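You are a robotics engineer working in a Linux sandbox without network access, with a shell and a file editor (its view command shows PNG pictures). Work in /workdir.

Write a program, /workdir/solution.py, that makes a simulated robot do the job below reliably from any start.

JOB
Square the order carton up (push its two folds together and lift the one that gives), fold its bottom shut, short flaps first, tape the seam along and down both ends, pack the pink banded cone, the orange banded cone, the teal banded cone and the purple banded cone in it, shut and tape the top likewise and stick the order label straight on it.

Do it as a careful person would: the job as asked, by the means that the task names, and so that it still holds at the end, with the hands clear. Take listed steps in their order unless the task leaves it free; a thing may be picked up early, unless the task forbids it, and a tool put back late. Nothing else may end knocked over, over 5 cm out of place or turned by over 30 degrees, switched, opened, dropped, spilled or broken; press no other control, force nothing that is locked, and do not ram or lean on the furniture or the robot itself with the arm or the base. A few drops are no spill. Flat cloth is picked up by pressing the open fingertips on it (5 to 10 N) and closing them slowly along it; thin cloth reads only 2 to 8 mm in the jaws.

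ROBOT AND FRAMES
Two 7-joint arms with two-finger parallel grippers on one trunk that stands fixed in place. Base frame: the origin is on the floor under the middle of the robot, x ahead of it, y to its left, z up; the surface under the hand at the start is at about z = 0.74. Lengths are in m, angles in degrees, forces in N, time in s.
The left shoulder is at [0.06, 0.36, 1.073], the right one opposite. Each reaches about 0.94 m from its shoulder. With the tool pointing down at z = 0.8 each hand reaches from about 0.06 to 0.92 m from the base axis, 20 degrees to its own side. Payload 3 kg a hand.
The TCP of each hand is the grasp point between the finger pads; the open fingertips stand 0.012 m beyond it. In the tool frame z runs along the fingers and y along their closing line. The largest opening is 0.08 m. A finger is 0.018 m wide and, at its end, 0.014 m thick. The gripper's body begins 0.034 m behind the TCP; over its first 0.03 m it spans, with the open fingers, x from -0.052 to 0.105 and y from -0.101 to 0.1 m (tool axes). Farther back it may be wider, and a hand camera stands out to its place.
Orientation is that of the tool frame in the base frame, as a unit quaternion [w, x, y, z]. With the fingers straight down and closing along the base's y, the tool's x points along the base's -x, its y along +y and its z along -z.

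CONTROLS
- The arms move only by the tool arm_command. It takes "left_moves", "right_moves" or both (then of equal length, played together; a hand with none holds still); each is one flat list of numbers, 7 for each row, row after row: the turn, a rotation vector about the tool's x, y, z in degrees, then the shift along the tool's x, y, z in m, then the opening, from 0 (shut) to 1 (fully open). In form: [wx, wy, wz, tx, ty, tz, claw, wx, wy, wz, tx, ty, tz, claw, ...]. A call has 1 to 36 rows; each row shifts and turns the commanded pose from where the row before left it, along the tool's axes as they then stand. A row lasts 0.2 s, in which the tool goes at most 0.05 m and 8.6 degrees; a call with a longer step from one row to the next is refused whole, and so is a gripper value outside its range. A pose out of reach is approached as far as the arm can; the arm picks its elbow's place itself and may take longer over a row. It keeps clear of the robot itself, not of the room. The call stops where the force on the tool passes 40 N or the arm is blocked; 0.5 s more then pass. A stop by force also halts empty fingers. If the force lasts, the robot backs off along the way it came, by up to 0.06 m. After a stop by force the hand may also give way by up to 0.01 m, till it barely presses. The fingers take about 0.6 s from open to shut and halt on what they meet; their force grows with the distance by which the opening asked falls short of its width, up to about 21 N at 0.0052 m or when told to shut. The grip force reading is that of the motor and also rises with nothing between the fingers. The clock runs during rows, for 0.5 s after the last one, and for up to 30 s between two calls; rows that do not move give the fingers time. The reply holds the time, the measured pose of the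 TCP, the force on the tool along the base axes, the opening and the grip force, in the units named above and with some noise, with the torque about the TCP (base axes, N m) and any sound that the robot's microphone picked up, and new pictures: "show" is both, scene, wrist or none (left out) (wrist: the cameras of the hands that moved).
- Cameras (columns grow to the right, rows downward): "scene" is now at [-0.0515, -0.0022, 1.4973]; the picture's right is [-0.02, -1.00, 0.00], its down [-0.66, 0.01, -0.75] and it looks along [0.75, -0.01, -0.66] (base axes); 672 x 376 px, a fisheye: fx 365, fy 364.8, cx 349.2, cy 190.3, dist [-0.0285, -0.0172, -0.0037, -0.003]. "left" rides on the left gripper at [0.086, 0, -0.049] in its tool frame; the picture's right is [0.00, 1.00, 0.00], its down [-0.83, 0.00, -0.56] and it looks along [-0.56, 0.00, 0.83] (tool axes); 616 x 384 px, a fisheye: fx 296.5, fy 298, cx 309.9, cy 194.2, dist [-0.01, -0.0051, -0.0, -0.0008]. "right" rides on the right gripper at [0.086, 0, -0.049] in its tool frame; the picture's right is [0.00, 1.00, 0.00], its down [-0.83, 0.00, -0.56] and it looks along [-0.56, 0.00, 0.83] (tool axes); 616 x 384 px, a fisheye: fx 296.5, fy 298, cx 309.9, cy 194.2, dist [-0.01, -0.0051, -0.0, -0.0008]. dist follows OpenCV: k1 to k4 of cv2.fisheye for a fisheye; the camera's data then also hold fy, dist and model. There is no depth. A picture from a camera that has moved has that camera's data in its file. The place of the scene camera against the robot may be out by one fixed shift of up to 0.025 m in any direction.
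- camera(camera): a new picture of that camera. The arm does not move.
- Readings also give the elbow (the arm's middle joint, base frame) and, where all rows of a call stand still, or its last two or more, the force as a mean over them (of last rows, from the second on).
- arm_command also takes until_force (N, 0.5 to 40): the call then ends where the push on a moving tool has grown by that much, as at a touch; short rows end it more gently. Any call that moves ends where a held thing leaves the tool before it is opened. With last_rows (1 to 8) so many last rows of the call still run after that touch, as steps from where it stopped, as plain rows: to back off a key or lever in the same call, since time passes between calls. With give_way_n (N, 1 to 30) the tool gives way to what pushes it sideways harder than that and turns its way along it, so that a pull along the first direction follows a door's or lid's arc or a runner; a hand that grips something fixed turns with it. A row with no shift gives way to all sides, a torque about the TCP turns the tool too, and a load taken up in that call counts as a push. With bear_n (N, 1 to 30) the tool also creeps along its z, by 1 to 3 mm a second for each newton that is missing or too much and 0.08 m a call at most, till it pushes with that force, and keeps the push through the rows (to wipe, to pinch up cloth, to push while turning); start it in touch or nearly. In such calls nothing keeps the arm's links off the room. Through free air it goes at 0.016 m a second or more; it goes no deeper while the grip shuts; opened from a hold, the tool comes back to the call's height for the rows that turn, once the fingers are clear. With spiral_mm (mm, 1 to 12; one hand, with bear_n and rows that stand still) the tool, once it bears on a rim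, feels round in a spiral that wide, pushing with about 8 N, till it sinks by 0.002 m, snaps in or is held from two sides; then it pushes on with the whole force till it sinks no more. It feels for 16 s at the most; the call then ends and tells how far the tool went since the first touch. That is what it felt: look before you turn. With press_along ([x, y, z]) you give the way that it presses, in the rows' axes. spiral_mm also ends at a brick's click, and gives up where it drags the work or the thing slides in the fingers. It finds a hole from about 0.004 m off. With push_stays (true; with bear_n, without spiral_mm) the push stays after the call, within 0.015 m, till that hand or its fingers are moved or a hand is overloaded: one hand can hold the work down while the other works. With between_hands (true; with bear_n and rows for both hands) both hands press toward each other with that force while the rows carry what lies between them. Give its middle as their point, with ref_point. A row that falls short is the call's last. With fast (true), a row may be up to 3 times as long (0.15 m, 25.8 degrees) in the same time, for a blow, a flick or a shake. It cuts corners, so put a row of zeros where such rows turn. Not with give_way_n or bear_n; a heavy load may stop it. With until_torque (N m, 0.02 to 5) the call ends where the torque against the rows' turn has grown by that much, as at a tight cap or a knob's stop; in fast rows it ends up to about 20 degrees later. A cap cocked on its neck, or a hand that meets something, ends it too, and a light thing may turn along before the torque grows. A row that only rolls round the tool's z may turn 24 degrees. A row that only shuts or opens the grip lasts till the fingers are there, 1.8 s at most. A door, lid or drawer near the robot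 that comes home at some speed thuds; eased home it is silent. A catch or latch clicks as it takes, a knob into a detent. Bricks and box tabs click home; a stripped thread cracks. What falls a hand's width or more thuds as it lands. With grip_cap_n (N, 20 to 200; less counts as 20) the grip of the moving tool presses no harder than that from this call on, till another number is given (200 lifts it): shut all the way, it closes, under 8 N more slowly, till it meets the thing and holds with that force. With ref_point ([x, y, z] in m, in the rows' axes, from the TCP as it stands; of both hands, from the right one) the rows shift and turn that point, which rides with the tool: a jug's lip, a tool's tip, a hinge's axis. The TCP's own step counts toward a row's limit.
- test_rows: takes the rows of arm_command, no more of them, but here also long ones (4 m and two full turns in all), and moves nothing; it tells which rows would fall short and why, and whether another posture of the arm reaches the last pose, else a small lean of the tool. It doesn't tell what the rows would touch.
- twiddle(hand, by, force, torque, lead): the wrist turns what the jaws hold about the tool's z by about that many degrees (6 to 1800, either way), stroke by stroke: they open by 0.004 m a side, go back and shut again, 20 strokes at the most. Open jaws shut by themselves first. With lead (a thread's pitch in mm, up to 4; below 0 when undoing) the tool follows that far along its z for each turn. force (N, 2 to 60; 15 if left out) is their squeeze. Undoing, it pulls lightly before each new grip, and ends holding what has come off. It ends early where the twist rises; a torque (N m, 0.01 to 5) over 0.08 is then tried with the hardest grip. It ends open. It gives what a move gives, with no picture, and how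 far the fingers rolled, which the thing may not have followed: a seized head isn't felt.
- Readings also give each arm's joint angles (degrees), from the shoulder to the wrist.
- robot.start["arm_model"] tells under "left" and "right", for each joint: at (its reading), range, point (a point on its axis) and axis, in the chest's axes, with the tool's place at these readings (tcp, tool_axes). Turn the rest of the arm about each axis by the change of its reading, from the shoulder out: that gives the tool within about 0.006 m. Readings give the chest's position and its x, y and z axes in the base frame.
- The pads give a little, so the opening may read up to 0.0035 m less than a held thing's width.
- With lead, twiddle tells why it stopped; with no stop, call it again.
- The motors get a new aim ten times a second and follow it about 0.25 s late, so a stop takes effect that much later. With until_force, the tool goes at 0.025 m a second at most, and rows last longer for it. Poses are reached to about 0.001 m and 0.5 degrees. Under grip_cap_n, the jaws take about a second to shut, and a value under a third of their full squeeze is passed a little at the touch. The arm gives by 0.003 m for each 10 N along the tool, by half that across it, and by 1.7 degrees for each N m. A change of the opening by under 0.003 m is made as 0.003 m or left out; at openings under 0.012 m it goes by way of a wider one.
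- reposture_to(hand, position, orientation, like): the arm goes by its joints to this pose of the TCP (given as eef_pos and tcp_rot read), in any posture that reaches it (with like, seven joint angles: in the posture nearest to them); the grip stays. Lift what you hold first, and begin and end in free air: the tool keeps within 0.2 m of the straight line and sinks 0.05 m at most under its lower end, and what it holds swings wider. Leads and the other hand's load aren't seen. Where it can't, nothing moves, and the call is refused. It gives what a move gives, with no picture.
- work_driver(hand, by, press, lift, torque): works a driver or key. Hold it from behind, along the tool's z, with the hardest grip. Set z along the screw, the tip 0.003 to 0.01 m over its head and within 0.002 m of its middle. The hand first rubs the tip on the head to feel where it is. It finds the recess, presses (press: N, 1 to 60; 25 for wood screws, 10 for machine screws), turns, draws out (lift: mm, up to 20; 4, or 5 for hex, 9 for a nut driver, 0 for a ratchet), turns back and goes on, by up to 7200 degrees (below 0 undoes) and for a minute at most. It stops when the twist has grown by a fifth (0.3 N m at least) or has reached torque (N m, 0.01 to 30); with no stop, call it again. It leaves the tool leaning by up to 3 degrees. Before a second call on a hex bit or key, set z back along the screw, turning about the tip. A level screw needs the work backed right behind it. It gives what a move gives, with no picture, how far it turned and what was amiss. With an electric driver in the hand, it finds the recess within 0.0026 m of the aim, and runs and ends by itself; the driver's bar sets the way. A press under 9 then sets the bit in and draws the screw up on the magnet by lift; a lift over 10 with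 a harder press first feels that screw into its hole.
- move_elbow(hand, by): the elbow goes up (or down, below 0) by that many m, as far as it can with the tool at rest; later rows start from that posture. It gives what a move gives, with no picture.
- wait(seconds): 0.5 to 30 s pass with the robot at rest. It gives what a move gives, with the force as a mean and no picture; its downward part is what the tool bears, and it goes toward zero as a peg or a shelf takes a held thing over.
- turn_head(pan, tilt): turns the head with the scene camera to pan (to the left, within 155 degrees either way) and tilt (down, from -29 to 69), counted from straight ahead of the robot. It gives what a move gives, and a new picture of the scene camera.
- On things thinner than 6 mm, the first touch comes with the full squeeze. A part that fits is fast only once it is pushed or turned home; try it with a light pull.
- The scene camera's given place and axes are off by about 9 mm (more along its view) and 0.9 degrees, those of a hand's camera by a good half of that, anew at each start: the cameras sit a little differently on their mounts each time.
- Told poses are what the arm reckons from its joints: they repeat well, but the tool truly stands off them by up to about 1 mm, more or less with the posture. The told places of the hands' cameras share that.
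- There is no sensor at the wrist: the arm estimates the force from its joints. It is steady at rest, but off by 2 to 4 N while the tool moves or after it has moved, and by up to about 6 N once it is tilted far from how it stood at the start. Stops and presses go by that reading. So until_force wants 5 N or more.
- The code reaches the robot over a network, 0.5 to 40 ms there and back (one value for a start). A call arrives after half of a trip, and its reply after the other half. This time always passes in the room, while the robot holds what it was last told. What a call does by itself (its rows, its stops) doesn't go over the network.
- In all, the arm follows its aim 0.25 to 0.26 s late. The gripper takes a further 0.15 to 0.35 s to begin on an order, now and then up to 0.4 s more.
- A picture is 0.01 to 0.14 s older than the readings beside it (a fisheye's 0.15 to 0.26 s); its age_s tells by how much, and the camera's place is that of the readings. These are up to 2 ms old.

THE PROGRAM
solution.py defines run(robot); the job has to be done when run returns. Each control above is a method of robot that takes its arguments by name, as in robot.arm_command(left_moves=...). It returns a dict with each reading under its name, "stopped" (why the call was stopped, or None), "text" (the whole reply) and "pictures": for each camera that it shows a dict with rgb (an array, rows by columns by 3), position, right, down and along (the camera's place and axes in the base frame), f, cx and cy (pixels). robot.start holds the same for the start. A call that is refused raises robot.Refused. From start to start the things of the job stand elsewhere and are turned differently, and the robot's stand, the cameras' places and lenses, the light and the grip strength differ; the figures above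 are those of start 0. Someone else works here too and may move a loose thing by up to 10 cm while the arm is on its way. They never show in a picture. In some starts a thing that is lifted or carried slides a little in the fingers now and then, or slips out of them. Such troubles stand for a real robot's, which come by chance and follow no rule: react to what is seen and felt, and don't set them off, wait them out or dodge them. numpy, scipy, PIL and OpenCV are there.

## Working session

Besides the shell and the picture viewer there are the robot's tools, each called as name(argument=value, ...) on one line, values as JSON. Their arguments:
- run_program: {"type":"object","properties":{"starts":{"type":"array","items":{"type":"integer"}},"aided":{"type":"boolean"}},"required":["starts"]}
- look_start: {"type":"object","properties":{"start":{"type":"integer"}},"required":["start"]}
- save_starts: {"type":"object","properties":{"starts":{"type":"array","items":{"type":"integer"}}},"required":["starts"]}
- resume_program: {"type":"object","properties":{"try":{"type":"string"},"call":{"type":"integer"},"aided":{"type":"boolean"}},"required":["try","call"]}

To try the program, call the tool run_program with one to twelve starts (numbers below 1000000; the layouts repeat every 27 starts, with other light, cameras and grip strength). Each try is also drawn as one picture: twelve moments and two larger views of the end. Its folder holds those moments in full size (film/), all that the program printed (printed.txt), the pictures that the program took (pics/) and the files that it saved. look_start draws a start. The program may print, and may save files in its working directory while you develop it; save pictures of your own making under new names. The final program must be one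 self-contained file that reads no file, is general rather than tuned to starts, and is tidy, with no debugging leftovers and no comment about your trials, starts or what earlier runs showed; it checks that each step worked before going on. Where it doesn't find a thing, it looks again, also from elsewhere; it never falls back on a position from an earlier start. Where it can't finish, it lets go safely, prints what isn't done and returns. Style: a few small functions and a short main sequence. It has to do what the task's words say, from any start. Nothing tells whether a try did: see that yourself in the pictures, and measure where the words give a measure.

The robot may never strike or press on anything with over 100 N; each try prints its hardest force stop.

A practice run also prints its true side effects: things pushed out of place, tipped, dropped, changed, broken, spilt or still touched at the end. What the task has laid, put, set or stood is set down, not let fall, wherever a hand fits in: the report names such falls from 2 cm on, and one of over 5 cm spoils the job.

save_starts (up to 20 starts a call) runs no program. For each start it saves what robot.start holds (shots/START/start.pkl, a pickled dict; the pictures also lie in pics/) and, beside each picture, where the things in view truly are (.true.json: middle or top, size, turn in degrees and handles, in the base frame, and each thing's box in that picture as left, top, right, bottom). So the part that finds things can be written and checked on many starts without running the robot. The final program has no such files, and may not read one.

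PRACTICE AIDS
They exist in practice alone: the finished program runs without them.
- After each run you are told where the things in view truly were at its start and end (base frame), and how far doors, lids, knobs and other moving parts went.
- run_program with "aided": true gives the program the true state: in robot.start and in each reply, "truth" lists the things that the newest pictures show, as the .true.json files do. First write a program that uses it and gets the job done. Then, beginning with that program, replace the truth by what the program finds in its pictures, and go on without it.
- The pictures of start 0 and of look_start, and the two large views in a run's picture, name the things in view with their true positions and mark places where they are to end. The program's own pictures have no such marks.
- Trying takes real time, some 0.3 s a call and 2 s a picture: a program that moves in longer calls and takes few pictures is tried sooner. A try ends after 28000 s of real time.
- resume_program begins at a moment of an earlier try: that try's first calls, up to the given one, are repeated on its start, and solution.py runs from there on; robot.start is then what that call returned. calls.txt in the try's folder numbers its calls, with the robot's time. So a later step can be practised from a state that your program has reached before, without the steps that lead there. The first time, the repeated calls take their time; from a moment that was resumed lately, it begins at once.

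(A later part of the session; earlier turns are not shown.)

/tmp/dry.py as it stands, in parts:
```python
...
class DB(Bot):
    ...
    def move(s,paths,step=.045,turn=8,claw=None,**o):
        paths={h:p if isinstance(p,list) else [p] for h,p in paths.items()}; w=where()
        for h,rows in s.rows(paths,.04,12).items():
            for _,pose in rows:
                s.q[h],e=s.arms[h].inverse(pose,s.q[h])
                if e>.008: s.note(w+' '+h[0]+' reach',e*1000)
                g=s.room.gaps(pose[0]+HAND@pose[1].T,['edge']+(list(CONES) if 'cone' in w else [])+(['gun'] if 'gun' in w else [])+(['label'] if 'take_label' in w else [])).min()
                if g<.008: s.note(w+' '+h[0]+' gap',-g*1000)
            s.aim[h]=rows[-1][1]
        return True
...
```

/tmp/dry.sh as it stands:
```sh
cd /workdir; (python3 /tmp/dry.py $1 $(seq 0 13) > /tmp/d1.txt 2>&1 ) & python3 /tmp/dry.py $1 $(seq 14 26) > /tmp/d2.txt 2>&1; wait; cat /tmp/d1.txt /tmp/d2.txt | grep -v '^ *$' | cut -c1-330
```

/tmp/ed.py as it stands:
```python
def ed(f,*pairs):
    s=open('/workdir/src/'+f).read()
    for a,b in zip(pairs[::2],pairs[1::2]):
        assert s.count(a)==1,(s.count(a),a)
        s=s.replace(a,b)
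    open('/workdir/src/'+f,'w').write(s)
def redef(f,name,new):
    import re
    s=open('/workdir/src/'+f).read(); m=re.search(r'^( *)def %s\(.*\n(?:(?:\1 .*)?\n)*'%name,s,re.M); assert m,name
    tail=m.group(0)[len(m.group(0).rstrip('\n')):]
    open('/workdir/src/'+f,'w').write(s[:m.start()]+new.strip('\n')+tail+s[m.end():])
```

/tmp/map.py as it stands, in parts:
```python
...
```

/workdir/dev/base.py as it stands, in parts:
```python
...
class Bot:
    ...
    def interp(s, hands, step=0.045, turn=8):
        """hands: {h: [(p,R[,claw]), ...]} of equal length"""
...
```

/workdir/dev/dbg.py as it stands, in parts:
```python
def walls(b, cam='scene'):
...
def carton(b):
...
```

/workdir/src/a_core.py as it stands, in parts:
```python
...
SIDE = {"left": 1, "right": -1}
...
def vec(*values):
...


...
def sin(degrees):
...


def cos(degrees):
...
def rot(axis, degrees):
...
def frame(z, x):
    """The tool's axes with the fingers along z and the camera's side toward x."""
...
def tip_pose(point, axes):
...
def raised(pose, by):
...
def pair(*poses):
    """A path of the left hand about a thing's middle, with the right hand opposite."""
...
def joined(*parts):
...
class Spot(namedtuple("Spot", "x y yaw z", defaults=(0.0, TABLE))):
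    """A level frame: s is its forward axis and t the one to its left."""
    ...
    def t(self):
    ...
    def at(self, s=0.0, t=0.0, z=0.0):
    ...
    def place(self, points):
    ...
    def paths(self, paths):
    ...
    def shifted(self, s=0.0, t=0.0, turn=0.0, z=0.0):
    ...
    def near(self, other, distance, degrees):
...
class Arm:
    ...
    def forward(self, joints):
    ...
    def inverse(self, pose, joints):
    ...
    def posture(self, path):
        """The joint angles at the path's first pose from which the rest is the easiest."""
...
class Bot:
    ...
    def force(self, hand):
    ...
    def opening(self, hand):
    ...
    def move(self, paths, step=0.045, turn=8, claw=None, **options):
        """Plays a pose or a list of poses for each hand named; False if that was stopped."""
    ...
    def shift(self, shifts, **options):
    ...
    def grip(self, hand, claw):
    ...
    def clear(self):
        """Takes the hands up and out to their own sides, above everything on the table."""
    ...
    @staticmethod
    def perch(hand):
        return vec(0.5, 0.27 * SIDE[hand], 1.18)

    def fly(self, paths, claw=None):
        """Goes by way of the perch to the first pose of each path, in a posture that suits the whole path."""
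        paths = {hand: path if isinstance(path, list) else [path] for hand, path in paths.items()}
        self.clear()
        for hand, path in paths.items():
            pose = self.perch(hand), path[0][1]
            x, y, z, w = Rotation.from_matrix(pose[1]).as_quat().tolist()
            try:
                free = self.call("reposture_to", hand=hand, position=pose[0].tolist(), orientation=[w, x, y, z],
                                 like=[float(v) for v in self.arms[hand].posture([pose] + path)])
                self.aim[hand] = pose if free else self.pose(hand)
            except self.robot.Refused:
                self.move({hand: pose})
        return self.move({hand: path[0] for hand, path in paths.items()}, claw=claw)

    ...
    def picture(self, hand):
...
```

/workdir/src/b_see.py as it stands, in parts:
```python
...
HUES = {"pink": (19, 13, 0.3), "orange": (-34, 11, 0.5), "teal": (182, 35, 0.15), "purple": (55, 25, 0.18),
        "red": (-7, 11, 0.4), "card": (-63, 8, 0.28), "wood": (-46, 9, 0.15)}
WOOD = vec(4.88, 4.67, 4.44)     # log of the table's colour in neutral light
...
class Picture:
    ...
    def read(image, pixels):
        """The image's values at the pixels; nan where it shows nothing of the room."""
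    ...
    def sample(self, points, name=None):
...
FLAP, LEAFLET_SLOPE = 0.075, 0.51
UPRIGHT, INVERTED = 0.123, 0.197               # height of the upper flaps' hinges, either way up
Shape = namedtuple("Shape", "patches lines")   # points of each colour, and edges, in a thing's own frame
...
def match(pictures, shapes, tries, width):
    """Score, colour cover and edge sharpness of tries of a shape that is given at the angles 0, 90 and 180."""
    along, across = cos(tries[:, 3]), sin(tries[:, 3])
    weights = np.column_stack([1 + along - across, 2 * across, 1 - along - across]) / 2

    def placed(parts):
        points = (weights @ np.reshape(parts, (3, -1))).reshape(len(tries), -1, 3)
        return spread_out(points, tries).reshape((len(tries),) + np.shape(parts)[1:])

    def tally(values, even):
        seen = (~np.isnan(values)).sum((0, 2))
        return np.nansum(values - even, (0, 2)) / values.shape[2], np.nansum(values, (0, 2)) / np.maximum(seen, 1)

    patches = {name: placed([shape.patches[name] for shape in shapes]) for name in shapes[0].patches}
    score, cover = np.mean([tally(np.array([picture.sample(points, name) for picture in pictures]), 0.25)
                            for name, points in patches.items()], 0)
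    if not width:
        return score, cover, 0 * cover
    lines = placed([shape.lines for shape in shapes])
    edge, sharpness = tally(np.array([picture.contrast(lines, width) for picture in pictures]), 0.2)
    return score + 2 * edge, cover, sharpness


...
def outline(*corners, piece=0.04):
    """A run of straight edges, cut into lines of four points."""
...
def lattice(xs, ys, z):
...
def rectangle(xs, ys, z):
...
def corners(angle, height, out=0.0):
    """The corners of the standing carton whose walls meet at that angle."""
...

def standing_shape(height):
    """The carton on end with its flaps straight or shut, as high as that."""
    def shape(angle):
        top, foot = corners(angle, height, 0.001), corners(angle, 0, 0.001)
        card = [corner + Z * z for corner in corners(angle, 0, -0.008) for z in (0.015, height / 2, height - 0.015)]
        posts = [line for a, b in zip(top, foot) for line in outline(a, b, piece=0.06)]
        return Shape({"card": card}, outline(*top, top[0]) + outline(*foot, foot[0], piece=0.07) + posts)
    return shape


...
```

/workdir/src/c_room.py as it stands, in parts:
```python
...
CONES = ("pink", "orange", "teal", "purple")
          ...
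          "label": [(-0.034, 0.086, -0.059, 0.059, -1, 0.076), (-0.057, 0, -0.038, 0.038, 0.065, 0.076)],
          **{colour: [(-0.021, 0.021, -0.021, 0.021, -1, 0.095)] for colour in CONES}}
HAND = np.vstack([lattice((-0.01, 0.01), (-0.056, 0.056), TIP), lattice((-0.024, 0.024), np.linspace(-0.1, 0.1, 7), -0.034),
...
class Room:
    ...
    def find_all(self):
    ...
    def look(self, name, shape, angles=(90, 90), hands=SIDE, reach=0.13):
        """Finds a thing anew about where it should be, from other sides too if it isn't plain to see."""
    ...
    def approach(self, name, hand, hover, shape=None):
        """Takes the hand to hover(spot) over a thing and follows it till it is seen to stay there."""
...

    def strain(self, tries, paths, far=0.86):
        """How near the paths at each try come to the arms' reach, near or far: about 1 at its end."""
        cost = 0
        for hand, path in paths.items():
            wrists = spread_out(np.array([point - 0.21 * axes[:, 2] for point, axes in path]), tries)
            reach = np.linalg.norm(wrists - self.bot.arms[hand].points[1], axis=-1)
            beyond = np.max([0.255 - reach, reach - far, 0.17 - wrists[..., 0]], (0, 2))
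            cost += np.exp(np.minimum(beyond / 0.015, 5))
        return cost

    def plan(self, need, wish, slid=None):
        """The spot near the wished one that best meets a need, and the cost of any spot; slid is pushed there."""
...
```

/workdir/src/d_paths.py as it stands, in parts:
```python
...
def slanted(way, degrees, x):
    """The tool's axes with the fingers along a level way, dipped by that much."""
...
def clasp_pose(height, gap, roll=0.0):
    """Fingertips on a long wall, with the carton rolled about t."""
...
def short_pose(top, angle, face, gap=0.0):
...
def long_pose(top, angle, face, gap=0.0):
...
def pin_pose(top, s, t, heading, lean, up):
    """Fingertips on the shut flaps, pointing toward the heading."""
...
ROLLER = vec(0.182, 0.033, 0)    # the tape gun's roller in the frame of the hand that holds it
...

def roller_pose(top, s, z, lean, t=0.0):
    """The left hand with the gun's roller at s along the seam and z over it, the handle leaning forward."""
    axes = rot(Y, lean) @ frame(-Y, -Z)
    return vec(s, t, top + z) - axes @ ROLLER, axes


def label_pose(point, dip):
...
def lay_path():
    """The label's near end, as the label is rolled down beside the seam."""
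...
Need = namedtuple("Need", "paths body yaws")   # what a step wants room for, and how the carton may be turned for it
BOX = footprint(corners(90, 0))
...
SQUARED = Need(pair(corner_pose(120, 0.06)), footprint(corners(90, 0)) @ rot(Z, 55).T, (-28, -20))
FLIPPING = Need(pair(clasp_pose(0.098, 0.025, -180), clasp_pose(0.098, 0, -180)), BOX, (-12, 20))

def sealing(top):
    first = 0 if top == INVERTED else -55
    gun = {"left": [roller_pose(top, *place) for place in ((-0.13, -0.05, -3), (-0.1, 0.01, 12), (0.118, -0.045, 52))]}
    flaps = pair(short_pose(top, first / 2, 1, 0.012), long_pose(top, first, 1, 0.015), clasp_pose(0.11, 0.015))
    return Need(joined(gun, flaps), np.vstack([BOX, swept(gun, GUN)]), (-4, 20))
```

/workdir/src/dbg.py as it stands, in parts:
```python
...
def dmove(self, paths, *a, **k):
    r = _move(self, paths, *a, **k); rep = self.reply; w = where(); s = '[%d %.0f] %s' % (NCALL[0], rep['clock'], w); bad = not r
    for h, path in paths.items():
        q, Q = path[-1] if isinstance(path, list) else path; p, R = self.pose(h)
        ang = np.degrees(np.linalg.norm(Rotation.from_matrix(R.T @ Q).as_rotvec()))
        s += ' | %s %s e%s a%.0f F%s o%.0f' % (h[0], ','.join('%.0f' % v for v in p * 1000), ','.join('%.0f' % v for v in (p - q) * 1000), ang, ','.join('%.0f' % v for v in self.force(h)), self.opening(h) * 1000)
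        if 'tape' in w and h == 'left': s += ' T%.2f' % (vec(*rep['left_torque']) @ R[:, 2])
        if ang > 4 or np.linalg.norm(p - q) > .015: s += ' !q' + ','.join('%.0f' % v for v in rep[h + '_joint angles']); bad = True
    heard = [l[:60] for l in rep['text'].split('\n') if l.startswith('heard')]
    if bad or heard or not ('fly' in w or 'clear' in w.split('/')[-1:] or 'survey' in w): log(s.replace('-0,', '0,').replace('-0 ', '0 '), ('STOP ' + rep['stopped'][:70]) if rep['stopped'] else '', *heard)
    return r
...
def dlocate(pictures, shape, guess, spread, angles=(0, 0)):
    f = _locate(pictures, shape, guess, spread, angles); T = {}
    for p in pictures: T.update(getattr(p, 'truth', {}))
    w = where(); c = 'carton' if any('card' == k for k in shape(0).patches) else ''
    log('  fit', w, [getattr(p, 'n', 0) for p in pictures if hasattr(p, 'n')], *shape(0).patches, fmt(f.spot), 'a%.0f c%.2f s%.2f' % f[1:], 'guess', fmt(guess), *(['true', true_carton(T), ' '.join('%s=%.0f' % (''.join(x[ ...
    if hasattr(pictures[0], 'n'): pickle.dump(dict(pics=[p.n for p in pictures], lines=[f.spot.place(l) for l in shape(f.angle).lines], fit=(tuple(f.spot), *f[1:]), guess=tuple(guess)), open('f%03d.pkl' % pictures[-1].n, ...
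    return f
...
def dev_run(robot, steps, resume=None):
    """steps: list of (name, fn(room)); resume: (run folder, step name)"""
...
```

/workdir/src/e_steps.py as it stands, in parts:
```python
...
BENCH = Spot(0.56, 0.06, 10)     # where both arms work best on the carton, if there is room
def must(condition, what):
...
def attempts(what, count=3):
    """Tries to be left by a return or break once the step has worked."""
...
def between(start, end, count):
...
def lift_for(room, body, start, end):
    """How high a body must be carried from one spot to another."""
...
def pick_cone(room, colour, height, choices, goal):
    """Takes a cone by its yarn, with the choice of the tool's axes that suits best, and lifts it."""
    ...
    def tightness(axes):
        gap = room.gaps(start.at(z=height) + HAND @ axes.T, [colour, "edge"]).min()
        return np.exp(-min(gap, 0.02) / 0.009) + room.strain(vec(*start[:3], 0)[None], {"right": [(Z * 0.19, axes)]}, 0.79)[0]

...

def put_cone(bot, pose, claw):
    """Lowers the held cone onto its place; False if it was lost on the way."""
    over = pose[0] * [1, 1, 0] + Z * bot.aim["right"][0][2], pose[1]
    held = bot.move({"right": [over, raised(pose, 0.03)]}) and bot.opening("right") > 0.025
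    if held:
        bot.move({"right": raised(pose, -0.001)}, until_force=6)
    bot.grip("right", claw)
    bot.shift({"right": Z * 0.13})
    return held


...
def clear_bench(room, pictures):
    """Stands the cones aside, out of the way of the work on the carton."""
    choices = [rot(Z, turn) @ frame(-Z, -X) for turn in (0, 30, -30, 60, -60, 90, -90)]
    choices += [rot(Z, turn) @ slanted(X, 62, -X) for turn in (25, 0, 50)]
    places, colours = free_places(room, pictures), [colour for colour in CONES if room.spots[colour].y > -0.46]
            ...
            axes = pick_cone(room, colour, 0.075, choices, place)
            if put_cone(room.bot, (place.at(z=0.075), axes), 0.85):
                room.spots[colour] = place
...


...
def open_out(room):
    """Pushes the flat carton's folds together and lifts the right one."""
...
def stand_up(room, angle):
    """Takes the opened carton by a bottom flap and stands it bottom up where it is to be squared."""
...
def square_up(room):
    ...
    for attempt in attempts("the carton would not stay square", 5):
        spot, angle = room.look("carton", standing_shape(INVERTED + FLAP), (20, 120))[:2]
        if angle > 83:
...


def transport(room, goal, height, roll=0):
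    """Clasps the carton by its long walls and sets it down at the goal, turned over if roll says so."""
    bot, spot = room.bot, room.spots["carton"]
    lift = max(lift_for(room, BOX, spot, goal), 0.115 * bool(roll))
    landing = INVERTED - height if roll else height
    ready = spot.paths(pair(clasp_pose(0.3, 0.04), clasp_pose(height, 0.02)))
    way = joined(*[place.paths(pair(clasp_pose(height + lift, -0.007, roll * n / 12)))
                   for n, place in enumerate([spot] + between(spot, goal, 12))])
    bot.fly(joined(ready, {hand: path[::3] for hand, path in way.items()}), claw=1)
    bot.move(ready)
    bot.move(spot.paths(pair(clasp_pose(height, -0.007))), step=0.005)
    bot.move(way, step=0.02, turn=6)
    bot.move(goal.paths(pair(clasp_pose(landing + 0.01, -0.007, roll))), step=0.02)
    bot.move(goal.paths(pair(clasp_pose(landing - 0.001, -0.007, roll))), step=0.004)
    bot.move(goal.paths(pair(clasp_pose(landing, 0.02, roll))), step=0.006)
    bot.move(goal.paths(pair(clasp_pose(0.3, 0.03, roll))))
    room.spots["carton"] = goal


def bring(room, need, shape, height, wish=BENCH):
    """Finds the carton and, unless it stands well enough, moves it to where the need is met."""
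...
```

```bash
cd /workdir; python3 - <<'E'
exec(open('/tmp/ed.py').read())
ed('b_see.py','return score + 2 * edge, cover, sharpness','return score * min(1, width / 4) + 2 * edge, cover, sharpness',
'''"red": (-7, 11, 0.4), "card"''','''"red": (-7, 11, 0.4), "tape": (-60, 12, 0.55), "card"''')
s=open('/workdir/src/b_see.py').read()
s=s[:s.index('def standing_shape')]+'''def walls(angle, height):
    """The standing carton's upright folds and its foot."""
    foot = corners(angle, 0, 0.001)
    card = [corner + Z * z for corner in corners(angle, 0, -0.015) for z in (0.02, height / 2, height - 0.02)]
    posts = [line for corner in foot for line in outline(corner, corner + Z * height, piece=0.06)]
    return Shape({"card": card}, outline(*foot, foot[0], piece=0.07) + posts)


def tube_shape(top):
    """The carton on end with its flaps straight up, its walls meeting at the angle."""
    def shape(angle):
        a, b, c, d = corners(angle, top + FLAP)
        card, lines = walls(angle, top)
        for start, end, lower in ((a, b, 0), (b, c, 0.004), (c, d, 0), (d, a, 0.004)):
            lines = lines + outline(start * 0.98 + end * 0.02 - Z * lower, end * 0.98 + start * 0.02 - Z * lower, piece=0.1)
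        return Shape(card, lines)
    return shape


def flaps_shape(top, out):
    """The squared carton with its short (out is X) or long (out is Y) upper flaps folded inward by the angle."""
    def shape(angle):
        card, lines = walls(90, top)
        for way in (out, -out):
            hinge = way * [0.107, 0.077, 0] + Z * (top - 0.004 * abs(way[0]))
            along, flap = np.cross(Z, way) * [0.104, 0.073, 0], FLAP * (Z * cos(angle) - way * sin(angle))
            lines = lines + outline(hinge + along, hinge + along + flap, hinge - along + flap, hinge - along)
        return Shape(card, lines)
    return shape


def shut_shape(top):
    """The carton with its upper flaps shut."""
    card, lines = walls(90, top)
    rim = corners(90, top + 0.001, 0.001)
    return lambda _: Shape(card, lines + outline(*rim, rim[0]))


def stuck_shape(_):
    """The label on the carton's top."""
    white = lattice((-0.05, -0.038, 0, 0.025, 0.05), (-0.032, 0.032), UPRIGHT + 0.003)
    return Shape({"white": white}, rectangle((-0.057, 0.057), (-0.038, 0.038), UPRIGHT + 0.003))
'''
open('/workdir/src/b_see.py','w').write(s)
ed('c_room.py','''          **{colour: [(-0.021''','''          "lane": [(-0.2, -0.04, -0.11, 0.06, -1, 0.13)],
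          **{colour: [(-0.021''')
ed('d_paths.py','''def roller_pose(top, s, z, lean, t=0.0):
    """The left hand with the gun's roller at s along the seam and z over it, the handle leaning forward."""
    axes = rot(Y, lean) @ frame(-Y, -Z)
    return vec(s, t, top + z) - axes @ ROLLER, axes
''','''def roller_pose(top, s, z, lean, t=0.0, longer=0.0):
    """The left hand with the gun's roller at s along the seam and z over it, the handle leaning forward."""
    axes = rot(Y, lean) @ frame(-Y, -Z)
    return vec(s, t, top + z) - axes @ (ROLLER + X * longer), axes


def handle_pose(up=0.0, ahead=0.0):
    """The left hand round the lying gun's handle."""
    return vec(ahead - ROLLER[0], ROLLER[1], 0.03 + up), frame(-Z, X)


def packing_poses(s, t):
    """The axes to take a cone with, and the pose that stands it there with the hand clear of the walls."""
    axes, lean = rot(X, 333 * t - 5) @ frame(-Z, -Y), rot(Y, -7 * np.sign(s))
    return axes, (vec(s, t, 0.008) + lean @ Z * 0.086, lean @ axes)
''','''FLIPPING = ''','''LABELLING = Need(joined({"right": lay_path()}, {"left": [clasp_pose(0.09, 0.02)]}), BOX, (-15, 25))
FLIPPING = ''')
s=open('/workdir/src/e_steps.py').read()
s=s[:s.index('def bring(')]+'''def carry(room, goal, top):
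    """Takes the open carton by a long flap and sets it down at the goal."""
    bot, spot = room.bot, room.spots["carton"]
    hold, lift = (vec(0, -0.077, top + 0.057), frame(-Z, -X)), lift_for(room, BOX, spot, goal)
    bot.fly({"right": [spot.pose(raised(hold, 0.07)), goal.pose(hold)]}, claw=0.7)
    if bot.move({"right": spot.pose(hold)}, until_force=7) and 0.0015 < bot.grip("right", 0) < 0.007:
        bot.move({"right": [place.pose(raised(hold, lift)) for place in [spot] + between(spot, goal, 4)]}, step=0.02, turn=4)
        bot.move({"right": goal.pose(hold)}, until_force=6)
        room.spots["carton"] = goal
    bot.grip("right", 0.5)


def bring(room, need, shape, mover, wish=BENCH):
    """Finds the carton and, unless it stands well enough, has mover(goal) take it to where the need is met."""
    for _ in attempts("the carton could not be brought to a good place", 4):
        spot = room.look("carton", shape).spot
        goal, cost = room.plan(need, wish)
        if cost(spot) < cost(goal) + 0.12 and need.yaws[0] - 3 < spot.yaw < need.yaws[1] + 3:
            return spot
        mover(goal)
'''
s=s.replace('standing_shape(INVERTED + FLAP)','tube_shape(INVERTED)')
open('/workdir/src/e_steps.py','w').write(s)
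redef('e_steps.py','put_cone','''
def put_cone(bot, pose, claw, height):
    """Carries the held cone at that height over its place and lowers it there; False if it was lost on the way."""
    over = raised(pose, height)
    up = raised(bot.aim["right"], over[0][2] - bot.aim["right"][0][2])
    held = bot.move({"right": [up, over, raised(pose, 0.03)]}) and bot.opening("right") > 0.025
    if held:
        bot.move({"right": raised(pose, -0.001)}, until_force=6)
    bot.grip("right", claw)
    bot.shift({"right": Z * height})
    return held
''')
ed('e_steps.py','(place.at(z=0.075), axes), 0.85)','(place.at(z=0.075), axes), 0.85, 0.12)')
E
cat > src/f_seal.py <<'E'


def flap_angle(room, top, out, **options):
    """Finds the carton and how far its short or long upper flaps are folded inward."""
    return room.look("carton", flaps_shape(top, out), (-80, 110), **options).angle


def fold_short(room, top, angle):
    """Folds the short flaps so far in that they stay about level."""
    bot = room.bot
    for _ in attempts("the short flaps would not stay folded"):
        spot = room.spots["carton"]
        ready = short_pose(top, angle, 1, 0.012)
        fold = [short_pose(top, a, 1) for a in [*np.linspace(angle, 170, 15), 140, 120, 90]] + [short_pose(top, 90, 1, 0.1)]
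        bot.fly(spot.paths(pair(raised(ready, 0.08), ready, *fold[::4])), claw=1)
        if bot.move(spot.paths(pair(ready)), until_force=10):
            bot.move(spot.paths(pair(*fold)), step=0.02)
        angle = flap_angle(room, top, X)
        if angle > 60:
            return


def fold_long(room, top, angle):
    """Shuts the long flaps and leaves the right hand holding both of them down."""
    bot, spot = room.bot, room.spots["carton"]
    point, axes = long_pose(top, angle, 1, 0.015)
    fold = [long_pose(top, a, 1) for a in np.linspace(angle, 90, 12)] + [long_pose(top, 90, 1, -0.004)]
    across = [pin_pose(top, *place, 30, 0.002) for place in ((0, -0.039, 90), (0.045, -0.02, 100), (0.045, 0, 115))]
    bot.fly(spot.paths(joined(pair((point - 0.09 * axes[:, 2] + Z * 0.04, axes), *fold[::4]), {"right": across})), claw=1)
    bot.move(spot.paths(pair((point, axes))), step=0.03)
    bot.move(spot.paths(pair(*fold)), step=0.02)
    bot.move(spot.paths({"left": [pin_pose(top, 0, 0.043, -90, 38, -0.008)], "right": across[:1]}), step=0.01)
    bot.move(spot.paths({"right": across[1:]}), step=0.01, turn=4)
    bot.move({"right": spot.pose(pin_pose(top, 0.045, 0, 115, 30, -0.011))}, step=0.005)
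    bot.pinning = "right"
    bot.move(spot.paths({"left": [pin_pose(top, 0, t, -90, 38, up) for t, up in ((0.06, 0.03), (0.15, 0.12))]}))


def take_gun(room):
    bot = room.bot
    for _ in attempts("the tape gun could not be taken"):
        bot.fly(room.spots["gun"].paths({"left": [handle_pose(0.22, 0.09), handle_pose()]}), claw=0.8)
        spot = room.approach("gun", "left", lambda spot: spot.pose(handle_pose(0.22, 0.09)))
        bot.move({"left": spot.pose(handle_pose(0.05))})
        if bot.move({"left": spot.pose(handle_pose())}, until_force=8) and 0.018 < bot.grip("left", 0) < 0.026:
            if bot.move({"left": spot.pose(handle_pose(0.25))}) and bot.opening("left") > 0.018:
                return
        bot.grip("left", 0.8)


def put_gun(room):
    bot, spot = room.bot, room.spots["gun"]
    bot.fly(spot.paths({"left": [handle_pose(0.25), handle_pose()]}))
    bot.move({"left": spot.pose(handle_pose(0.03))})
    bot.move({"left": spot.pose(handle_pose(-0.002))}, until_force=8)
    bot.grip("left", 0.8)
    bot.shift({"left": Z * 0.1})


def run_tape(room, top):
    """Rolls tape up the near wall, along the seam and down the far wall, and cuts it by tipping the gun."""
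    bot, spot, longer = room.bot, room.spots["carton"], 0

    def poses(*places):
        return {"left": [spot.pose(roller_pose(top, *place, longer=longer)) for place in places]}

    way_in = (-0.02, 0.06, 0, 0.16), (-0.06, 0.04, 0, 0.04), (-0.135, 0.03, -3), (-0.135, -0.05, -3)
    bot.fly(poses(*way_in, (0, 0.01, 15), (0.116, -0.045, 52)))
    bot.move(poses(*way_in))
    bot.move(poses((-0.126, -0.05, -3)), step=0.005)
    bot.press({"left": spot.s}, 4.5, 1200, 0.03, lever=ROLLER)
    spot = spot.shifted((bot.aim["left"][0] - poses((-0.1135, -0.05, -3))["left"][0][0]) @ spot.s)
    corner = [(-0.104 - 0.009 * cos(a), 0.011 * sin(a) - 0.001, 12 * a / 90) for a in (30, 60, 90)]
    bot.move(poses((-0.1135, -0.005, -3), *corner, (-0.09, 0.011, 12), (-0.08, 0.016, 12)), step=0.005)
    bot.press({"left": -Z}, 7, 2700, 0.014)
    longer = bot.aim["left"][0][2] - poses((-0.08, 0.0095, 12))["left"][0][0][2]
    bot.move(poses((-0.06, 0.0095, 12)), step=0.005)
    side_pin = [room.spots["carton"].pose(pin_pose(top, 0, -0.058, 90, 38, up)) for up in (0.02, -0.011, 0.06)]
    bot.move({"right": [raised(bot.aim["right"], 0.025), side_pin[0]]})
    bot.move({"right": side_pin[1]}, step=0.01)
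    bot.move(poses((0, 0.0095, 15), (0.09, 0.0095, 35), (0.105, 0.0095, 42)), step=0.008)
    corner = [(0.105 + 0.01 * sin(a), 0.0095 * cos(a), 42 + a / 9) for a in (30, 60, 90)]
    bot.move(poses(*corner, (0.116, -0.045, 52)), step=0.005)
    bot.move(poses((0.116, -0.045, 36)), turn=3)
    bot.move(poses((0.135, -0.05, 40)), step=0.005)
    bot.move(poses((0.135, 0.05, 25), (0.02, 0.08, 0, 0.16)), step=0.02)
    bot.move({"right": side_pin[2]})
    bot.pinning = None


def taped(room, top):
    """Whether the flaps stay shut by themselves, with tape along their seam."""
    shut = flap_angle(room, top, Y) > 80
    seam = room.spots["carton"].place(lattice(np.linspace(-0.095, 0.095, 12), (-0.006, 0.006), top + 0.002))
    return shut and np.nanmean([picture.sample(seam, "tape") for picture in room.pictures]) > -1


def seal(room, top, short, long):
    """Shuts and tapes the carton's upper end, whose flaps stand at these angles."""
    fold_short(room, top, short)
    for _ in attempts("the seam could not be taped"):
        fold_long(room, top, long)
        take_gun(room)
        run_tape(room, top)
        put_gun(room)
        if taped(room, top):
            return
        long = flap_angle(room, top, Y)


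def turn_over(room):
    """Turns the carton bottom down, onto a place where its top can be sealed."""
    top = sealing(UPRIGHT)
    need = Need(joined(top.paths, FLIPPING.paths), top.body, top.yaws)
    transport(room, room.plan(need, room.spots["carton"])[0], 0.098, -180)
    bring(room, top, tube_shape(UPRIGHT), lambda goal: carry(room, goal, UPRIGHT), room.spots["carton"])


def splay(room):
    """Bends the top flaps outward, out of the packing hand's way."""
    bot, spot = room.bot, room.spots["carton"]
    for pose, most, rest in ((long_pose, -105, -50), (short_pose, -60, -20)):
        ready = pose(UPRIGHT, 0, -1, 0.008)
        bend = [pose(UPRIGHT, angle, -1) for angle in [*range(0, most - 1, -15), most + 20, rest]]
        bot.fly(spot.paths(pair(raised(ready, 0.07), *bend[::3])), claw=1)
        bot.move(spot.paths(pair(ready, *bend, raised(bend[-1], 0.08))), step=0.02)
    must(flap_angle(room, UPRIGHT, Y) < -35, "the top flaps would not stay open")


def pack(room, colour, place):
    """Stands a cone at that place (s, t) in the carton."""
    bot, (axes, pose) = room.bot, packing_poses(*place)
    for _ in attempts("the %s cone could not be packed" % colour):
        spot = room.spots["carton"]
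        pick_cone(room, colour, 0.086, [rot(Z, spot.yaw) @ axes], spot)
        if put_cone(bot, spot.pose(pose), 0.56, 0.21):
            room.spots[colour] = spot.shifted(*place, z=0.008)
            return


def take_label(room):
    """Peels the label off its feeder by the end that stands proud."""
    bot, end = room.bot, vec(-0.053, 0, 0.082)
    for _ in attempts("the label could not be taken"):
        path = [label_pose(end + off, 35) for off in (Z * 0.1 - X * 0.06, -X * 0.05, 0)]
        bot.fly(joined(room.spots["label"].paths({"right": path}), room.spots["carton"].paths({"right": lay_path()})), claw=0.4)
        spot = room.approach("label", "right", lambda spot: spot.pose(path[0]))
        bot.move({"right": spot.pose(path[1])})
        bot.move({"right": spot.pose(path[2])}, step=0.01)
        bot.grip("right", 0)
        bot.move({"right": [spot.pose(label_pose(end + (s, 0, z), 35)) for s, z in ((-0.01, 0.01), (-0.03, 0.05))]}, step=0.005)
        bot.move({"right": spot.pose(label_pose(end + (-0.05, 0, 0.19), 35))}, step=0.01)
        if bot.opening("right") > 0.0002:
            return


def stick_label(room):
    """Rolls the label down on the carton's top, beside the tape, and presses it on."""
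    bot = room.bot
    room.spots["lane"] = room.spots["label"]
    spot = bring(room, LABELLING, shut_shape(UPRIGHT), lambda goal: transport(room, goal, 0.09), room.spots["carton"])
    take_label(room)
    lay = lay_path()
    bot.move(spot.paths({"right": [raised(lay[0], 0.07), raised(lay[0], 0.02)]}), step=0.02, turn=4)
    bot.move(spot.paths({"right": lay}), step=0.005)
    bot.grip("right", 0.2)
    away = [label_pose(vec(s, -0.037, UPRIGHT + z), dip) for s, z, dip in ((-0.055, 0.036, 52), (-0.075, 0.042, 55), (-0.09, 0.062, 55))]
    bot.move(spot.paths({"right": away}), step=0.005)
    taps = [tip_pose(vec(s, -0.037, UPRIGHT + z), frame(-Z, -Y)) for s in (0.04, 0, -0.04) for z in (0.03, -0.001, 0.03)]
    bot.move(spot.paths({"right": [raised(away[-1], 0.04), raised(taps[0], 0.04)]}), claw=0)
    bot.move(spot.paths({"right": taps}), step=0.01)
    room.spots["label"] = spot.shifted(0, -0.037)
    stuck = room.look("label", stuck_shape).spot
    must(stuck.near(room.spots["carton"].shifted(0, -0.037), 0.03, 6), "the label is not straight")
E
python3 - <<'E'
exec(open('/tmp/ed.py').read())
redef('a_core.py','press','''
    def press(self, ways, force, stiffness, reach, lever=None):
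        """Moves the hands along their ways till they push with that force; False if nothing resists within reach.

        The push of a held thing's end, at lever in the tool's frame, is told by its torque."""
        def push(hand):
            if lever is None:
                return -self.force(hand) @ ways[hand]
            moment = np.cross(self.aim[hand][1] @ lever, ways[hand])
            return -vec(*self.reply[hand + "_torque"]) @ moment / (moment @ moment)

        free, gone = np.mean([push(hand) for hand in ways]), 0
        while gone < reach:
            felt = np.mean([push(hand) for hand in ways]) - free
            if felt > 0.85 * force:
                return True
            step = max((force - felt) / stiffness, 0.0005)
            self.shift({hand: way * step for hand, way in ways.items()}, step=0.004)
            gone += step
        return False
''')
ed('dbg.py',"fit=(tuple(f.spot), *f[1:]), guess=tuple(guess))","fit=(tuple(f.spot), *f[1:]), guess=tuple(guess), spread=spread, angles=angles, shape=(shape.__qualname__.split('.')[0], {k: c.cell_contents for k, c in zip(shape.__code__.co_freevars, shape.__closure__ or ()) if k in ('top', 'out')}))",
"if 'tape' in w and h == 'left'","if 'run_tape' in w and h == 'left'")
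E
cat > src/t1.py <<'E'
def s_find(room): room.first = room.find_all()
def s_open(room): room.angle = open_out(room)
PLACES = (0.02, 0.048), (-0.02, 0.016), (0.02, -0.016), (-0.02, -0.048)
STEPS = [('find', s_find), ('bench', lambda r: clear_bench(r, r.first)), ('open', s_open), ('stand', lambda r: stand_up(r, r.angle)), ('square', square_up),
         ('bring', lambda r: bring(r, sealing(INVERTED), tube_shape(INVERTED), lambda goal: carry(r, goal, INVERTED))),
         ('bottom', lambda r: seal(r, INVERTED, 0, 0)), ('flip', turn_over), ('splay', splay), ('pack', lambda r: [pack(r, c, p) for c, p in zip(CONES, PLACES)]),
         ('top', lambda r: seal(r, UPRIGHT, -25, -53)), ('label', stick_label), ('end', lambda r: r.bot.clear())]
def run(robot): dev_run(robot, STEPS)
E
sed -i "s/    s.n=getattr(s,'n',0)+(angles==(20,120)); return Fit(s.spots\[name\],{(2,60):35,(20,120):39 if s.n==1 else 89}.get(angles,90),1,1)/    s.n=getattr(s,'n',0)+(angles==(20,120)); s.pictures=[]; w=sys._getframe(2).f_code.co_name; return Fit(s.spots[name],{(2,60):35,(20,120):39 if s.n==1 else 89}.get(angles,-53 if w=='splay' else 90),1,1)/; s/'stand_up':.003/'stand_up':.003,'carry':.003/; s/def press(s,\*a)/def press(s,*a,**k)/" /tmp/dry.py
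echo "taped=lambda *a:True" > /tmp/t_dry.py; cat src/t1.py >> /tmp/t_dry.py; python3 /tmp/dry.py /tmp/t_dry.py 0 16
```

```text
0 562,80,-28(0.6) 562,80,-28(0.4) 561,88,5(0.1) 561,88,-10(0.0) 561,88,-28(0.0) 555,90,2(0.1) 555,90,2(0.0) 
      transport/fly r reach 135; turn_over/transport r reach 182; take_label/fly r reach 127; take_label/fly r gap -2; take_label/dappr r reach 127; take_label/dappr r gap -2; stick_label/take_label r reach 158; stick_label/take_label r gap -79; stick_label r reach 517; clear r reach 626
16 566,92,-3(0.5) 558,28,-1(0.2) 595,70,7(0.1) 595,70,-10(0.0) 611,70,-28(0.1) 598,71,7(0.0) 
      fold_short/fly l reach 11; seal/fold_short l reach 475; fly/clear l reach 567; transport/fly r reach 144; turn_over/transport r reach 206; fly/clear r reach 63; take_label/fly r reach 160; take_label/fly r gap -2; take_label/dappr r reach 160; take_label/dappr r gap -2; stick_label/take_label r reach 179; stick_label/take_label r gap -79; stick_label r reach 537; clear r reach 642
```

```bash
cd /workdir; cat > /tmp/q1.py <<'E'
exec(open('/tmp/dry.py').read().split("exec(open(sys.argv[1])")[0])
bot=DB()
def tr(hand,path,seeds=False,every=1):
    A=bot.arms[hand]; P=[(bot.perch(hand),path[0][1])]+path
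    q=vec(*A.posture(P)); print(hand)
    for p in P[::every]:
        q,e=A.inverse(p,q); print('  ',p[0].round(3),q.round(),round(e,3))
W=Spot(.598,.071,7); height=.098
ready = W.paths(pair(clasp_pose(0.3, 0.04), clasp_pose(height, 0.02)))
way = joined(*[W.paths(pair(clasp_pose(height + .115, -0.007, -180 * n / 12))) for n in range(13)])
J=joined(ready, {hand: path[::3] for hand, path in way.items()})
for h in SIDE: tr(h,J[h])
L=Spot(.685,-.155,0); end=vec(-0.053, 0, 0.082)
tr('right',[L.pose(label_pose(end + off, 35)) for off in (Z * 0.1 - X * 0.06, -X * 0.05, 0)]+[W.pose(p) for p in lay_path()[::4]])
top=INVERTED; angle=0
ready = short_pose(top, angle, 1, 0.012)
fold = [short_pose(top, a, 1) for a in [*np.linspace(angle, 170, 15), 140, 120, 90]] + [short_pose(top, 90, 1, 0.1)]
tr('left',W.paths(pair(raised(ready, 0.08), ready, *fold[::4]))['left'])
E
python3 /tmp/q1.py; grep -h "q\[" runs/04[456]*/printed.txt | grep ' r p' | cut -c1-200 | awk 'NR%6==1' | head -12
```

```text
left
   [0.5  0.27 1.18] [-13. -19.  -1. 138.  71.  87.  61.] 0.0
   [0.582 0.203 1.044] [ -3.   5.   1. 131.  81.  73.  47.] 0.0
   [0.584 0.183 0.842] [  0.  31.   1. 125.  90.  70.  25.] 0.0
   [0.587 0.157 0.957] [  3.  16.   1. 129.  88.  69.  37.] 0.0
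   [0.588 0.154 0.953] [ -0.  24.   1. 127.  97.  86. -17.] 0.0
   [0.588 0.154 0.953] [  1.  24.   0. 127.  97.  86. -62.] 0.0
   [0.588 0.154 0.953] [   1.   24.   -1.  127.   97.   87. -107.] 0.0
   [0.587 0.157 0.957] [   5.   16.   -1.  129.   89.   69. -143.] 0.0
right
   [ 0.5  -0.27  1.18] [  94.  -95.  -67.  135.  -40.   69. -205.] 0.149
   [ 0.614 -0.061  1.044] [ 126.  -95.  -81.  117.  -62.   50. -205.] 0.117
   [ 0.612 -0.041  0.842] [ 122.  -95. -100.  114.  -68.   38. -205.] 0.206
   [ 0.609 -0.015  0.957] [ 128.  -95.  -90.  116.  -67.   42. -205.] 0.133
   [ 0.608 -0.012  0.953] [ 128.  -95.  -95.  116.  -33.   33. -205.] 0.094
   [ 0.608 -0.012  0.953] [ 129.  -95.  -98.  116.  -11.   31. -184.] 0.042
   [ 0.608 -0.012  0.953] [ 129.  -95.  -98.  116.  -11.   31. -139.] 0.041
   [ 0.609 -0.015  0.957] [129. -95. -94. 114. -50.  39. -60.] 0.061
right
   [ 0.5  -0.27  1.18] [ -1. -40.   9. 161. -24.   5. -57.] 0.0
   [ 0.572 -0.155  0.922] [-79. -80.  91. 145. -46. -29.  24.] 0.119
   [ 0.582 -0.155  0.822] [-80. -95. 100. 140. -36. -29.  38.] 0.134
   [ 0.632 -0.155  0.822] [-88. -95.  97. 130. -38. -29.  40.] 0.138
   [0.583 0.032 0.939] [-77. -93.  81. 113. -71. -29.  66.] 0.116
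   [0.56  0.029 0.895] [-80. -81.  90. 109. -83. -29.  67.] 0.117
left
   [0.5  0.27 1.18] [ 11. -17.   0. 120.   2.  82. -92.] 0.0
   [0.774 0.076 1.079] [ 21.  55.   1.  33.   2.  97. -82.] 0.013
   [0.774 0.076 0.999] [ 21.  54.   0.  45.   2.  85. -82.] 0.0
   [0.762 0.075 0.999] [ 21.  49.   0.  54.   2.  82. -82.] 0.0
   [0.72  0.07  0.979] [ 23.  39.   0.  74.   2.  71. -81.] 0.0
   [0.712 0.069 0.94 ] [ 23.  40.   0.  79.   3.  66. -81.] 0.0
   [0.723 0.07  0.918] [ 23.  43.   0.  76.   3.  65. -81.] 0.0
   [0.715 0.069 0.929] [ 23.  41.   0.  78.   3.  65. -81.] 0.0
```

```bash
cd /workdir; python3 - <<'E'
exec(open('/tmp/ed.py').read())
ed('a_core.py','''            pose = self.perch(hand), path[0][1]
''','''            pose = self.perch(hand, 0.27 if len(paths) > 1 else np.clip(path[0][0][1] * SIDE[hand], 0.1, 0.4)), path[0][1]
''','''    def perch(hand):
        return vec(0.5, 0.27 * SIDE[hand], 1.18)''','''    def perch(hand, aside=0.27):
        return vec(0.5, aside * SIDE[hand], 1.18)''')
redef('d_paths.py','clasp_pose','''
def clasp(height, gap, roll=0.0):
    """Fingertips on both long walls, with the carton rolled about t."""
    dip = np.interp(abs(roll), (0, 40, 140, 180), (18, 0, 0, -18))
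    return {hand: [tip_pose(vec(0, (0.079 + 0.009 * abs(sin(dip)) + gap) * side, height),
                            rot(Y, roll) @ slanted(-Y * side, dip, Z))] for hand, side in SIDE.items()}
''')
ed('d_paths.py','{"left": [clasp_pose(0.09, 0.02)]}','clasp(0.09, 0.02)','pair(clasp_pose(0.098, 0.025, -180), clasp_pose(0.098, 0, -180))','joined(clasp(0.098, 0.025, -180), clasp(0.098, 0, -180))',
'''    flaps = pair(short_pose(top, first / 2, 1, 0.012), long_pose(top, first, 1, 0.015), clasp_pose(0.11, 0.015))
    return Need(joined(gun, flaps),''','''    flaps = pair(raised(short_pose(top, first / 2, 1, 0.012), 0.06), long_pose(top, first, 1, 0.015))
    return Need(joined(gun, flaps, clasp(0.1, 0.015)),''')
redef('e_steps.py','transport','''
def transport(room, goal, height, roll=0):
    """Clasps the carton by its long walls and sets it down at the goal, turned over if roll says so."""
    bot, spot = room.bot, room.spots["carton"]
    lift = max(lift_for(room, BOX, spot, goal), 0.115 * bool(roll))
    landing = INVERTED - height if roll else height
    ready = spot.paths(joined(clasp(0.3, 0.04), clasp(height, 0.02)))
    way = joined(*[place.paths(clasp(height + lift, -0.007, roll * n / 12))
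                   for n, place in enumerate([spot] + between(spot, goal, 12))])
    bot.fly(joined(ready, {hand: path[::3] for hand, path in way.items()}), claw=1)
    bot.move(ready)
    bot.move(spot.paths(clasp(height, -0.007)), step=0.005)
    bot.move(joined(way, goal.paths(clasp(landing + 0.01, -0.007, roll))), step=0.02, turn=6)
    bot.move(goal.paths(joined(clasp(landing - 0.001, -0.007, roll), clasp(landing, 0.02, roll))), step=0.005)
    bot.move(goal.paths(clasp(0.3, 0.03, roll)))
    room.spots["carton"] = goal
''')
ed('f_seal.py','pair(raised(ready, 0.08), ready','pair(raised(ready, 0.06), ready')
E
cat > /tmp/q1.py <<'E'
exec(open('/tmp/dry.py').read().split("exec(open(sys.argv[1])")[0])
bot=DB(); A=bot.arms['left']
for q4 in (10,25,40,60):
  for q6 in (20,60,90,120):
    p,R,pts,_=A.forward(vec(0,40,0,q4,0,q6,0)); print(q4,q6,round(np.linalg.norm(p-.21*R[:,2]-A.points[1]),3),end=' | ')
  print()
E
python3 /tmp/q1.py;  python3 /tmp/dry.py /tmp/t_dry.py 0 16
```

```text
10 20 0.75 | 10 60 0.791 | 10 90 0.8 | 10 120 0.787 | 
25 20 0.766 | 25 60 0.802 | 25 90 0.806 | 25 120 0.789 | 
40 20 0.77 | 40 60 0.8 | 40 90 0.8 | 40 120 0.778 | 
60 20 0.755 | 60 60 0.777 | 60 90 0.77 | 60 120 0.743 | 
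0 562,80,-28(0.6) 562,80,-28(0.4) 560,85,5(0.1) 560,85,-10(0.0) 561,85,-28(0.0) 554,89,3(0.1) 628,161,25(0.4) 
      bring/transport r gap -44; take_label/fly r gap -2; take_label/dappr r gap -2; stick_label/take_label r gap -79; stick_label r gap 6
16 566,92,-3(0.5) 558,28,-1(0.2) 591,76,5(0.1) 591,76,-10(0.0) 611,76,-28(0.1) 659,151,25(0.5) 
      fly/clear l reach 13; bring/transport r gap -44; take_label/fly r gap -2; take_label/dappr r gap -2; stick_label/take_label r gap -79; stick_label r gap 6; stick_label r reach 364; clear r reach 592
```

```bash
cd /workdir; python3 - <<'E'
exec(open('/tmp/ed.py').read())
ed('c_room.py','-0.11, 0.06, -1, 0.13)','-0.11, 0.06, -1, -0.04)','def strain(self, tries, paths, far=0.86):','def strain(self, tries, paths):','reach - far','reach - 0.81')
ed('e_steps.py',', axes)]}, 0.79)[0]',', axes)]})[0]')
E
echo "taped=lambda *a:True" > /tmp/t_dry.py; cat src/t1.py >> /tmp/t_dry.py; sed -i 's/if g<.008/if g<.006/' /tmp/dry.py; bash /tmp/dry.sh /tmp/t_dry.py | sed 's/stick_label\///g; s/turn_over\///g; s/seal\///g'
```

```text
0 562,80,-28(0.6) 562,80,-28(0.4) 551,84,8(0.1) 551,83,-10(0.0) 561,83,-28(0.0) 542,89,6(0.2) 542,88,5(0.1) 545,89,6(0.1) 
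1 500,139,2(2.5) 499,139,2(2.2) 554,139,2(0.2) 554,139,-10(0.0) 561,139,-28(0.0) 539,141,0(0.3) 539,141,-0(0.2) 539,141,0(0.1) 
      open_out l gap 5; fly/clear r reach 529; take_label/fly r reach 167; take_label/dappr r reach 139; take_label r reach 195; stick_label r reach 22
2 501,139,-9(0.9) 505,79,-22(0.4) 505,79,-22(0.2) 550,124,2(0.2) 550,124,-10(0.0) 550,124,-28(0.0) 536,133,1(0.1) 534,134,0(0.1) 536,133,1(0.0) 
3 539,130,-0(1.3) 550,128,0(0.2) 592,134,16(0.3) 592,134,-10(0.0) 607,134,-27(0.1) 584,129,13(0.3) 587,150,12(0.3) 593,142,6(0.1) 
      fly/clear r reach 529
4 530,-25,-5(0.9) 527,-27,-6(0.3) 551,66,10(0.2) 540,18,-9(0.1) 562,18,-28(0.1) 543,130,-2(0.4) 541,115,-1(0.2) 555,12,-2(0.3) 
      take_gun l gap -13; put_gun l gap -13
5 561,7,-20(0.3) 561,7,-20(0.1) 561,79,14(0.1) 561,79,-10(0.0) 569,79,-28(0.0) 554,92,12(0.2) 554,92,12(0.1) 564,102,11(0.1) 
6 534,-7,-11(0.4) 534,-7,-11(0.1) 554,70,13(0.1) 554,70,-10(0.0) 560,71,-28(0.0) 552,75,14(0.1) 
7 640,-42,5(0.3) 640,-42,5(0.2) 610,134,0(1.6) 612,25,-11(0.2) 661,25,-20(0.1) 607,136,0(2.1) 606,136,0(2.1) 645,19,-0(0.3) 
      fly/clear l reach 13; fly/clear r reach 557; take_gun l gap 5; put_gun l gap 5; bring/transport l gap -13; take_label/fly r reach 171; take_label/dappr r reach 171; take_label r reach 196; stick_label r reach 514; clear r reach 651
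8 606,79,3(0.5) 572,26,1(0.2) 593,115,17(0.3) 593,115,-10(0.0) 609,114,-27(0.1) 594,106,20(0.3) 595,116,20(0.3) 604,105,16(0.1) 
9 555,10,-5(0.7) 556,10,-5(0.3) 598,127,20(0.5) 604,63,-17(0.2) 611,63,-27(0.0) 582,171,3(0.6) 579,163,1(0.3) 595,171,4(0.2) 
      fly/clear r reach 514; take_gun l gap -9; put_gun l gap -9
10 504,157,14(3.1) 504,157,14(3.0) 520,149,-4(0.4) 518,148,-10(0.0) 518,148,-28(0.0) 483,134,-4(0.8) 485,210,-4(0.6) 492,157,-5(0.1) 
      open_out l gap -5; open_out r gap 2; fly/clear l gap -5; run_tape l reach 36
11 554,-38,5(0.6) 553,-36,4(0.2) 560,39,19(0.2) 559,25,-11(0.0) 567,25,-28(0.0) 555,5,20(0.3) 555,9,20(0.2) 558,7,9(0.1) 
      take_label/fly r reach 182; take_label/dappr r reach 181; take_label r reach 174; stick_label r reach 717; clear r reach 1105
12 450,80,-28(4.0) 455,38,-27(0.8) 435,-70,-4(0.6) 435,-70,-10(0.0) 476,-19,-20(0.2) 437,-35,-4(0.4) 437,-35,-4(0.3) 445,34,-11(0.2) 
      pick_cone/fly r reach 43; pick_cone/dappr r reach 66; clear_bench/pick_cone r reach 66; clear_bench/put_cone r reach 40; fold_short l gap 4; bring/transport r gap -13
13 457,161,-28(1.7) 470,130,-28(0.3) 470,130,-28(0.2) 526,202,-4(0.4) 526,202,-10(0.0) 526,202,-28(0.0) 498,201,-4(0.4) 495,208,-4(0.3) 497,203,-4(0.1) 
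      fly/clear r reach 30
14 588,127,-0(1.2) 589,122,0(0.4) 633,179,19(1.1) 630,164,-10(0.1) 659,158,-20(0.1) 625,157,16(1.6) 631,210,20(1.2) 645,161,0(0.2) 
      stand_up r reach 54; fly/clear r reach 592; carry/fly r reach 8; bring/carry r reach 444; fold_long r reach 55; run_tape r reach 55; pack/put_cone r reach 46; bring/transport l gap -1
15 533,73,15(2.0) 533,83,-1(0.2) 533,81,-10(0.0) 562,81,-28(0.1) 532,200,3(0.6) 536,193,5(0.4) 559,88,-8(0.3) 
      open_out l gap -2; fly/clear l gap -2; fly/clear r reach 514; take_gun l gap -11; put_gun l gap -11
16 566,92,-3(0.5) 558,28,-1(0.2) 593,119,16(0.3) 593,119,-10(0.0) 610,118,-27(0.1) 588,107,15(0.4) 593,136,17(0.3) 600,107,10(0.1) 
      fly/clear r reach 529
17 564,61,-22(0.3) 564,61,-22(0.1) 551,75,10(0.1) 551,75,-10(0.0) 560,75,-28(0.0) 544,86,8(0.1) 543,87,8(0.1) 552,93,8(0.1) 
18 457,130,-28(1.4) 461,130,-28(0.8) 505,208,-4(0.5) 505,200,-11(0.0) 505,200,-28(0.0) 476,190,-4(0.7) 474,210,-4(0.6) 474,194,-4(0.1) 
      fly/clear r reach 42; run_tape l reach 30
19 598,78,3(1.0) 598,78,3(0.8) 623,210,3(1.1) 622,123,-13(0.2) 663,119,-20(0.1) 623,210,8(1.9) 617,210,2(1.2) 649,112,-2(0.3) 
      run_tape r reach 491; fly/clear r reach 618; transport l gap -5; pack/put_cone r reach 52; fold_long r reach 25; bring/transport l gap -16; take_label/fly r reach 67; take_label/dappr r reach 67; take_label r reach 125; stick_label r reach 425; clear r reach 790
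20 506,143,-3(1.2) 550,133,1(0.2) 550,133,-10(0.0) 561,133,-28(0.0) 537,136,-0(0.2) 537,136,-0(0.1) 538,136,-0(0.1) 
      take_label/fly r reach 124; take_label/dappr r reach 124; take_label r reach 195; stick_label r reach 477; clear r reach 817
21 523,148,3(1.3) 508,140,-5(1.0) 559,135,5(0.2) 559,135,-10(0.0) 561,135,-28(0.0) 549,143,4(0.1) 
      fly/clear r reach 529
22 511,45,-10(1.6) 512,40,-11(0.9) 542,75,4(0.2) 542,74,-10(0.0) 564,75,-28(0.1) 530,50,-0(0.3) 533,80,0(0.2) 543,53,0(0.1) 
23 463,97,-28(0.8) 473,67,-28(0.2) 517,159,-4(0.4) 517,159,-10(0.0) 517,159,-28(0.0) 486,148,-4(0.5) 485,151,-4(0.4) 485,155,-3(0.1) 
      run_tape l reach 29
24 551,104,-7(0.4) 551,104,-7(0.2) 549,74,9(0.1) 549,74,-10(0.0) 561,74,-28(0.0) 546,73,9(0.1) 560,125,7(0.1) 
      bring/transport r gap -4
25 543,99,3(0.7) 543,99,3(0.3) 553,65,11(0.1) 553,65,-10(0.0) 561,65,-28(0.0) 550,68,12(0.1) 551,68,12(0.0) 
26 475,109,-28(0.2) 472,-28,-3(0.3) 472,-28,-10(0.0) 477,43,-20(0.2) 437,-56,-3(0.3) 436,-57,-3(0.2) 452,129,-3(0.4) 
      fold_short l gap 4; bring/transport r gap -12; take_label r gap -14
```

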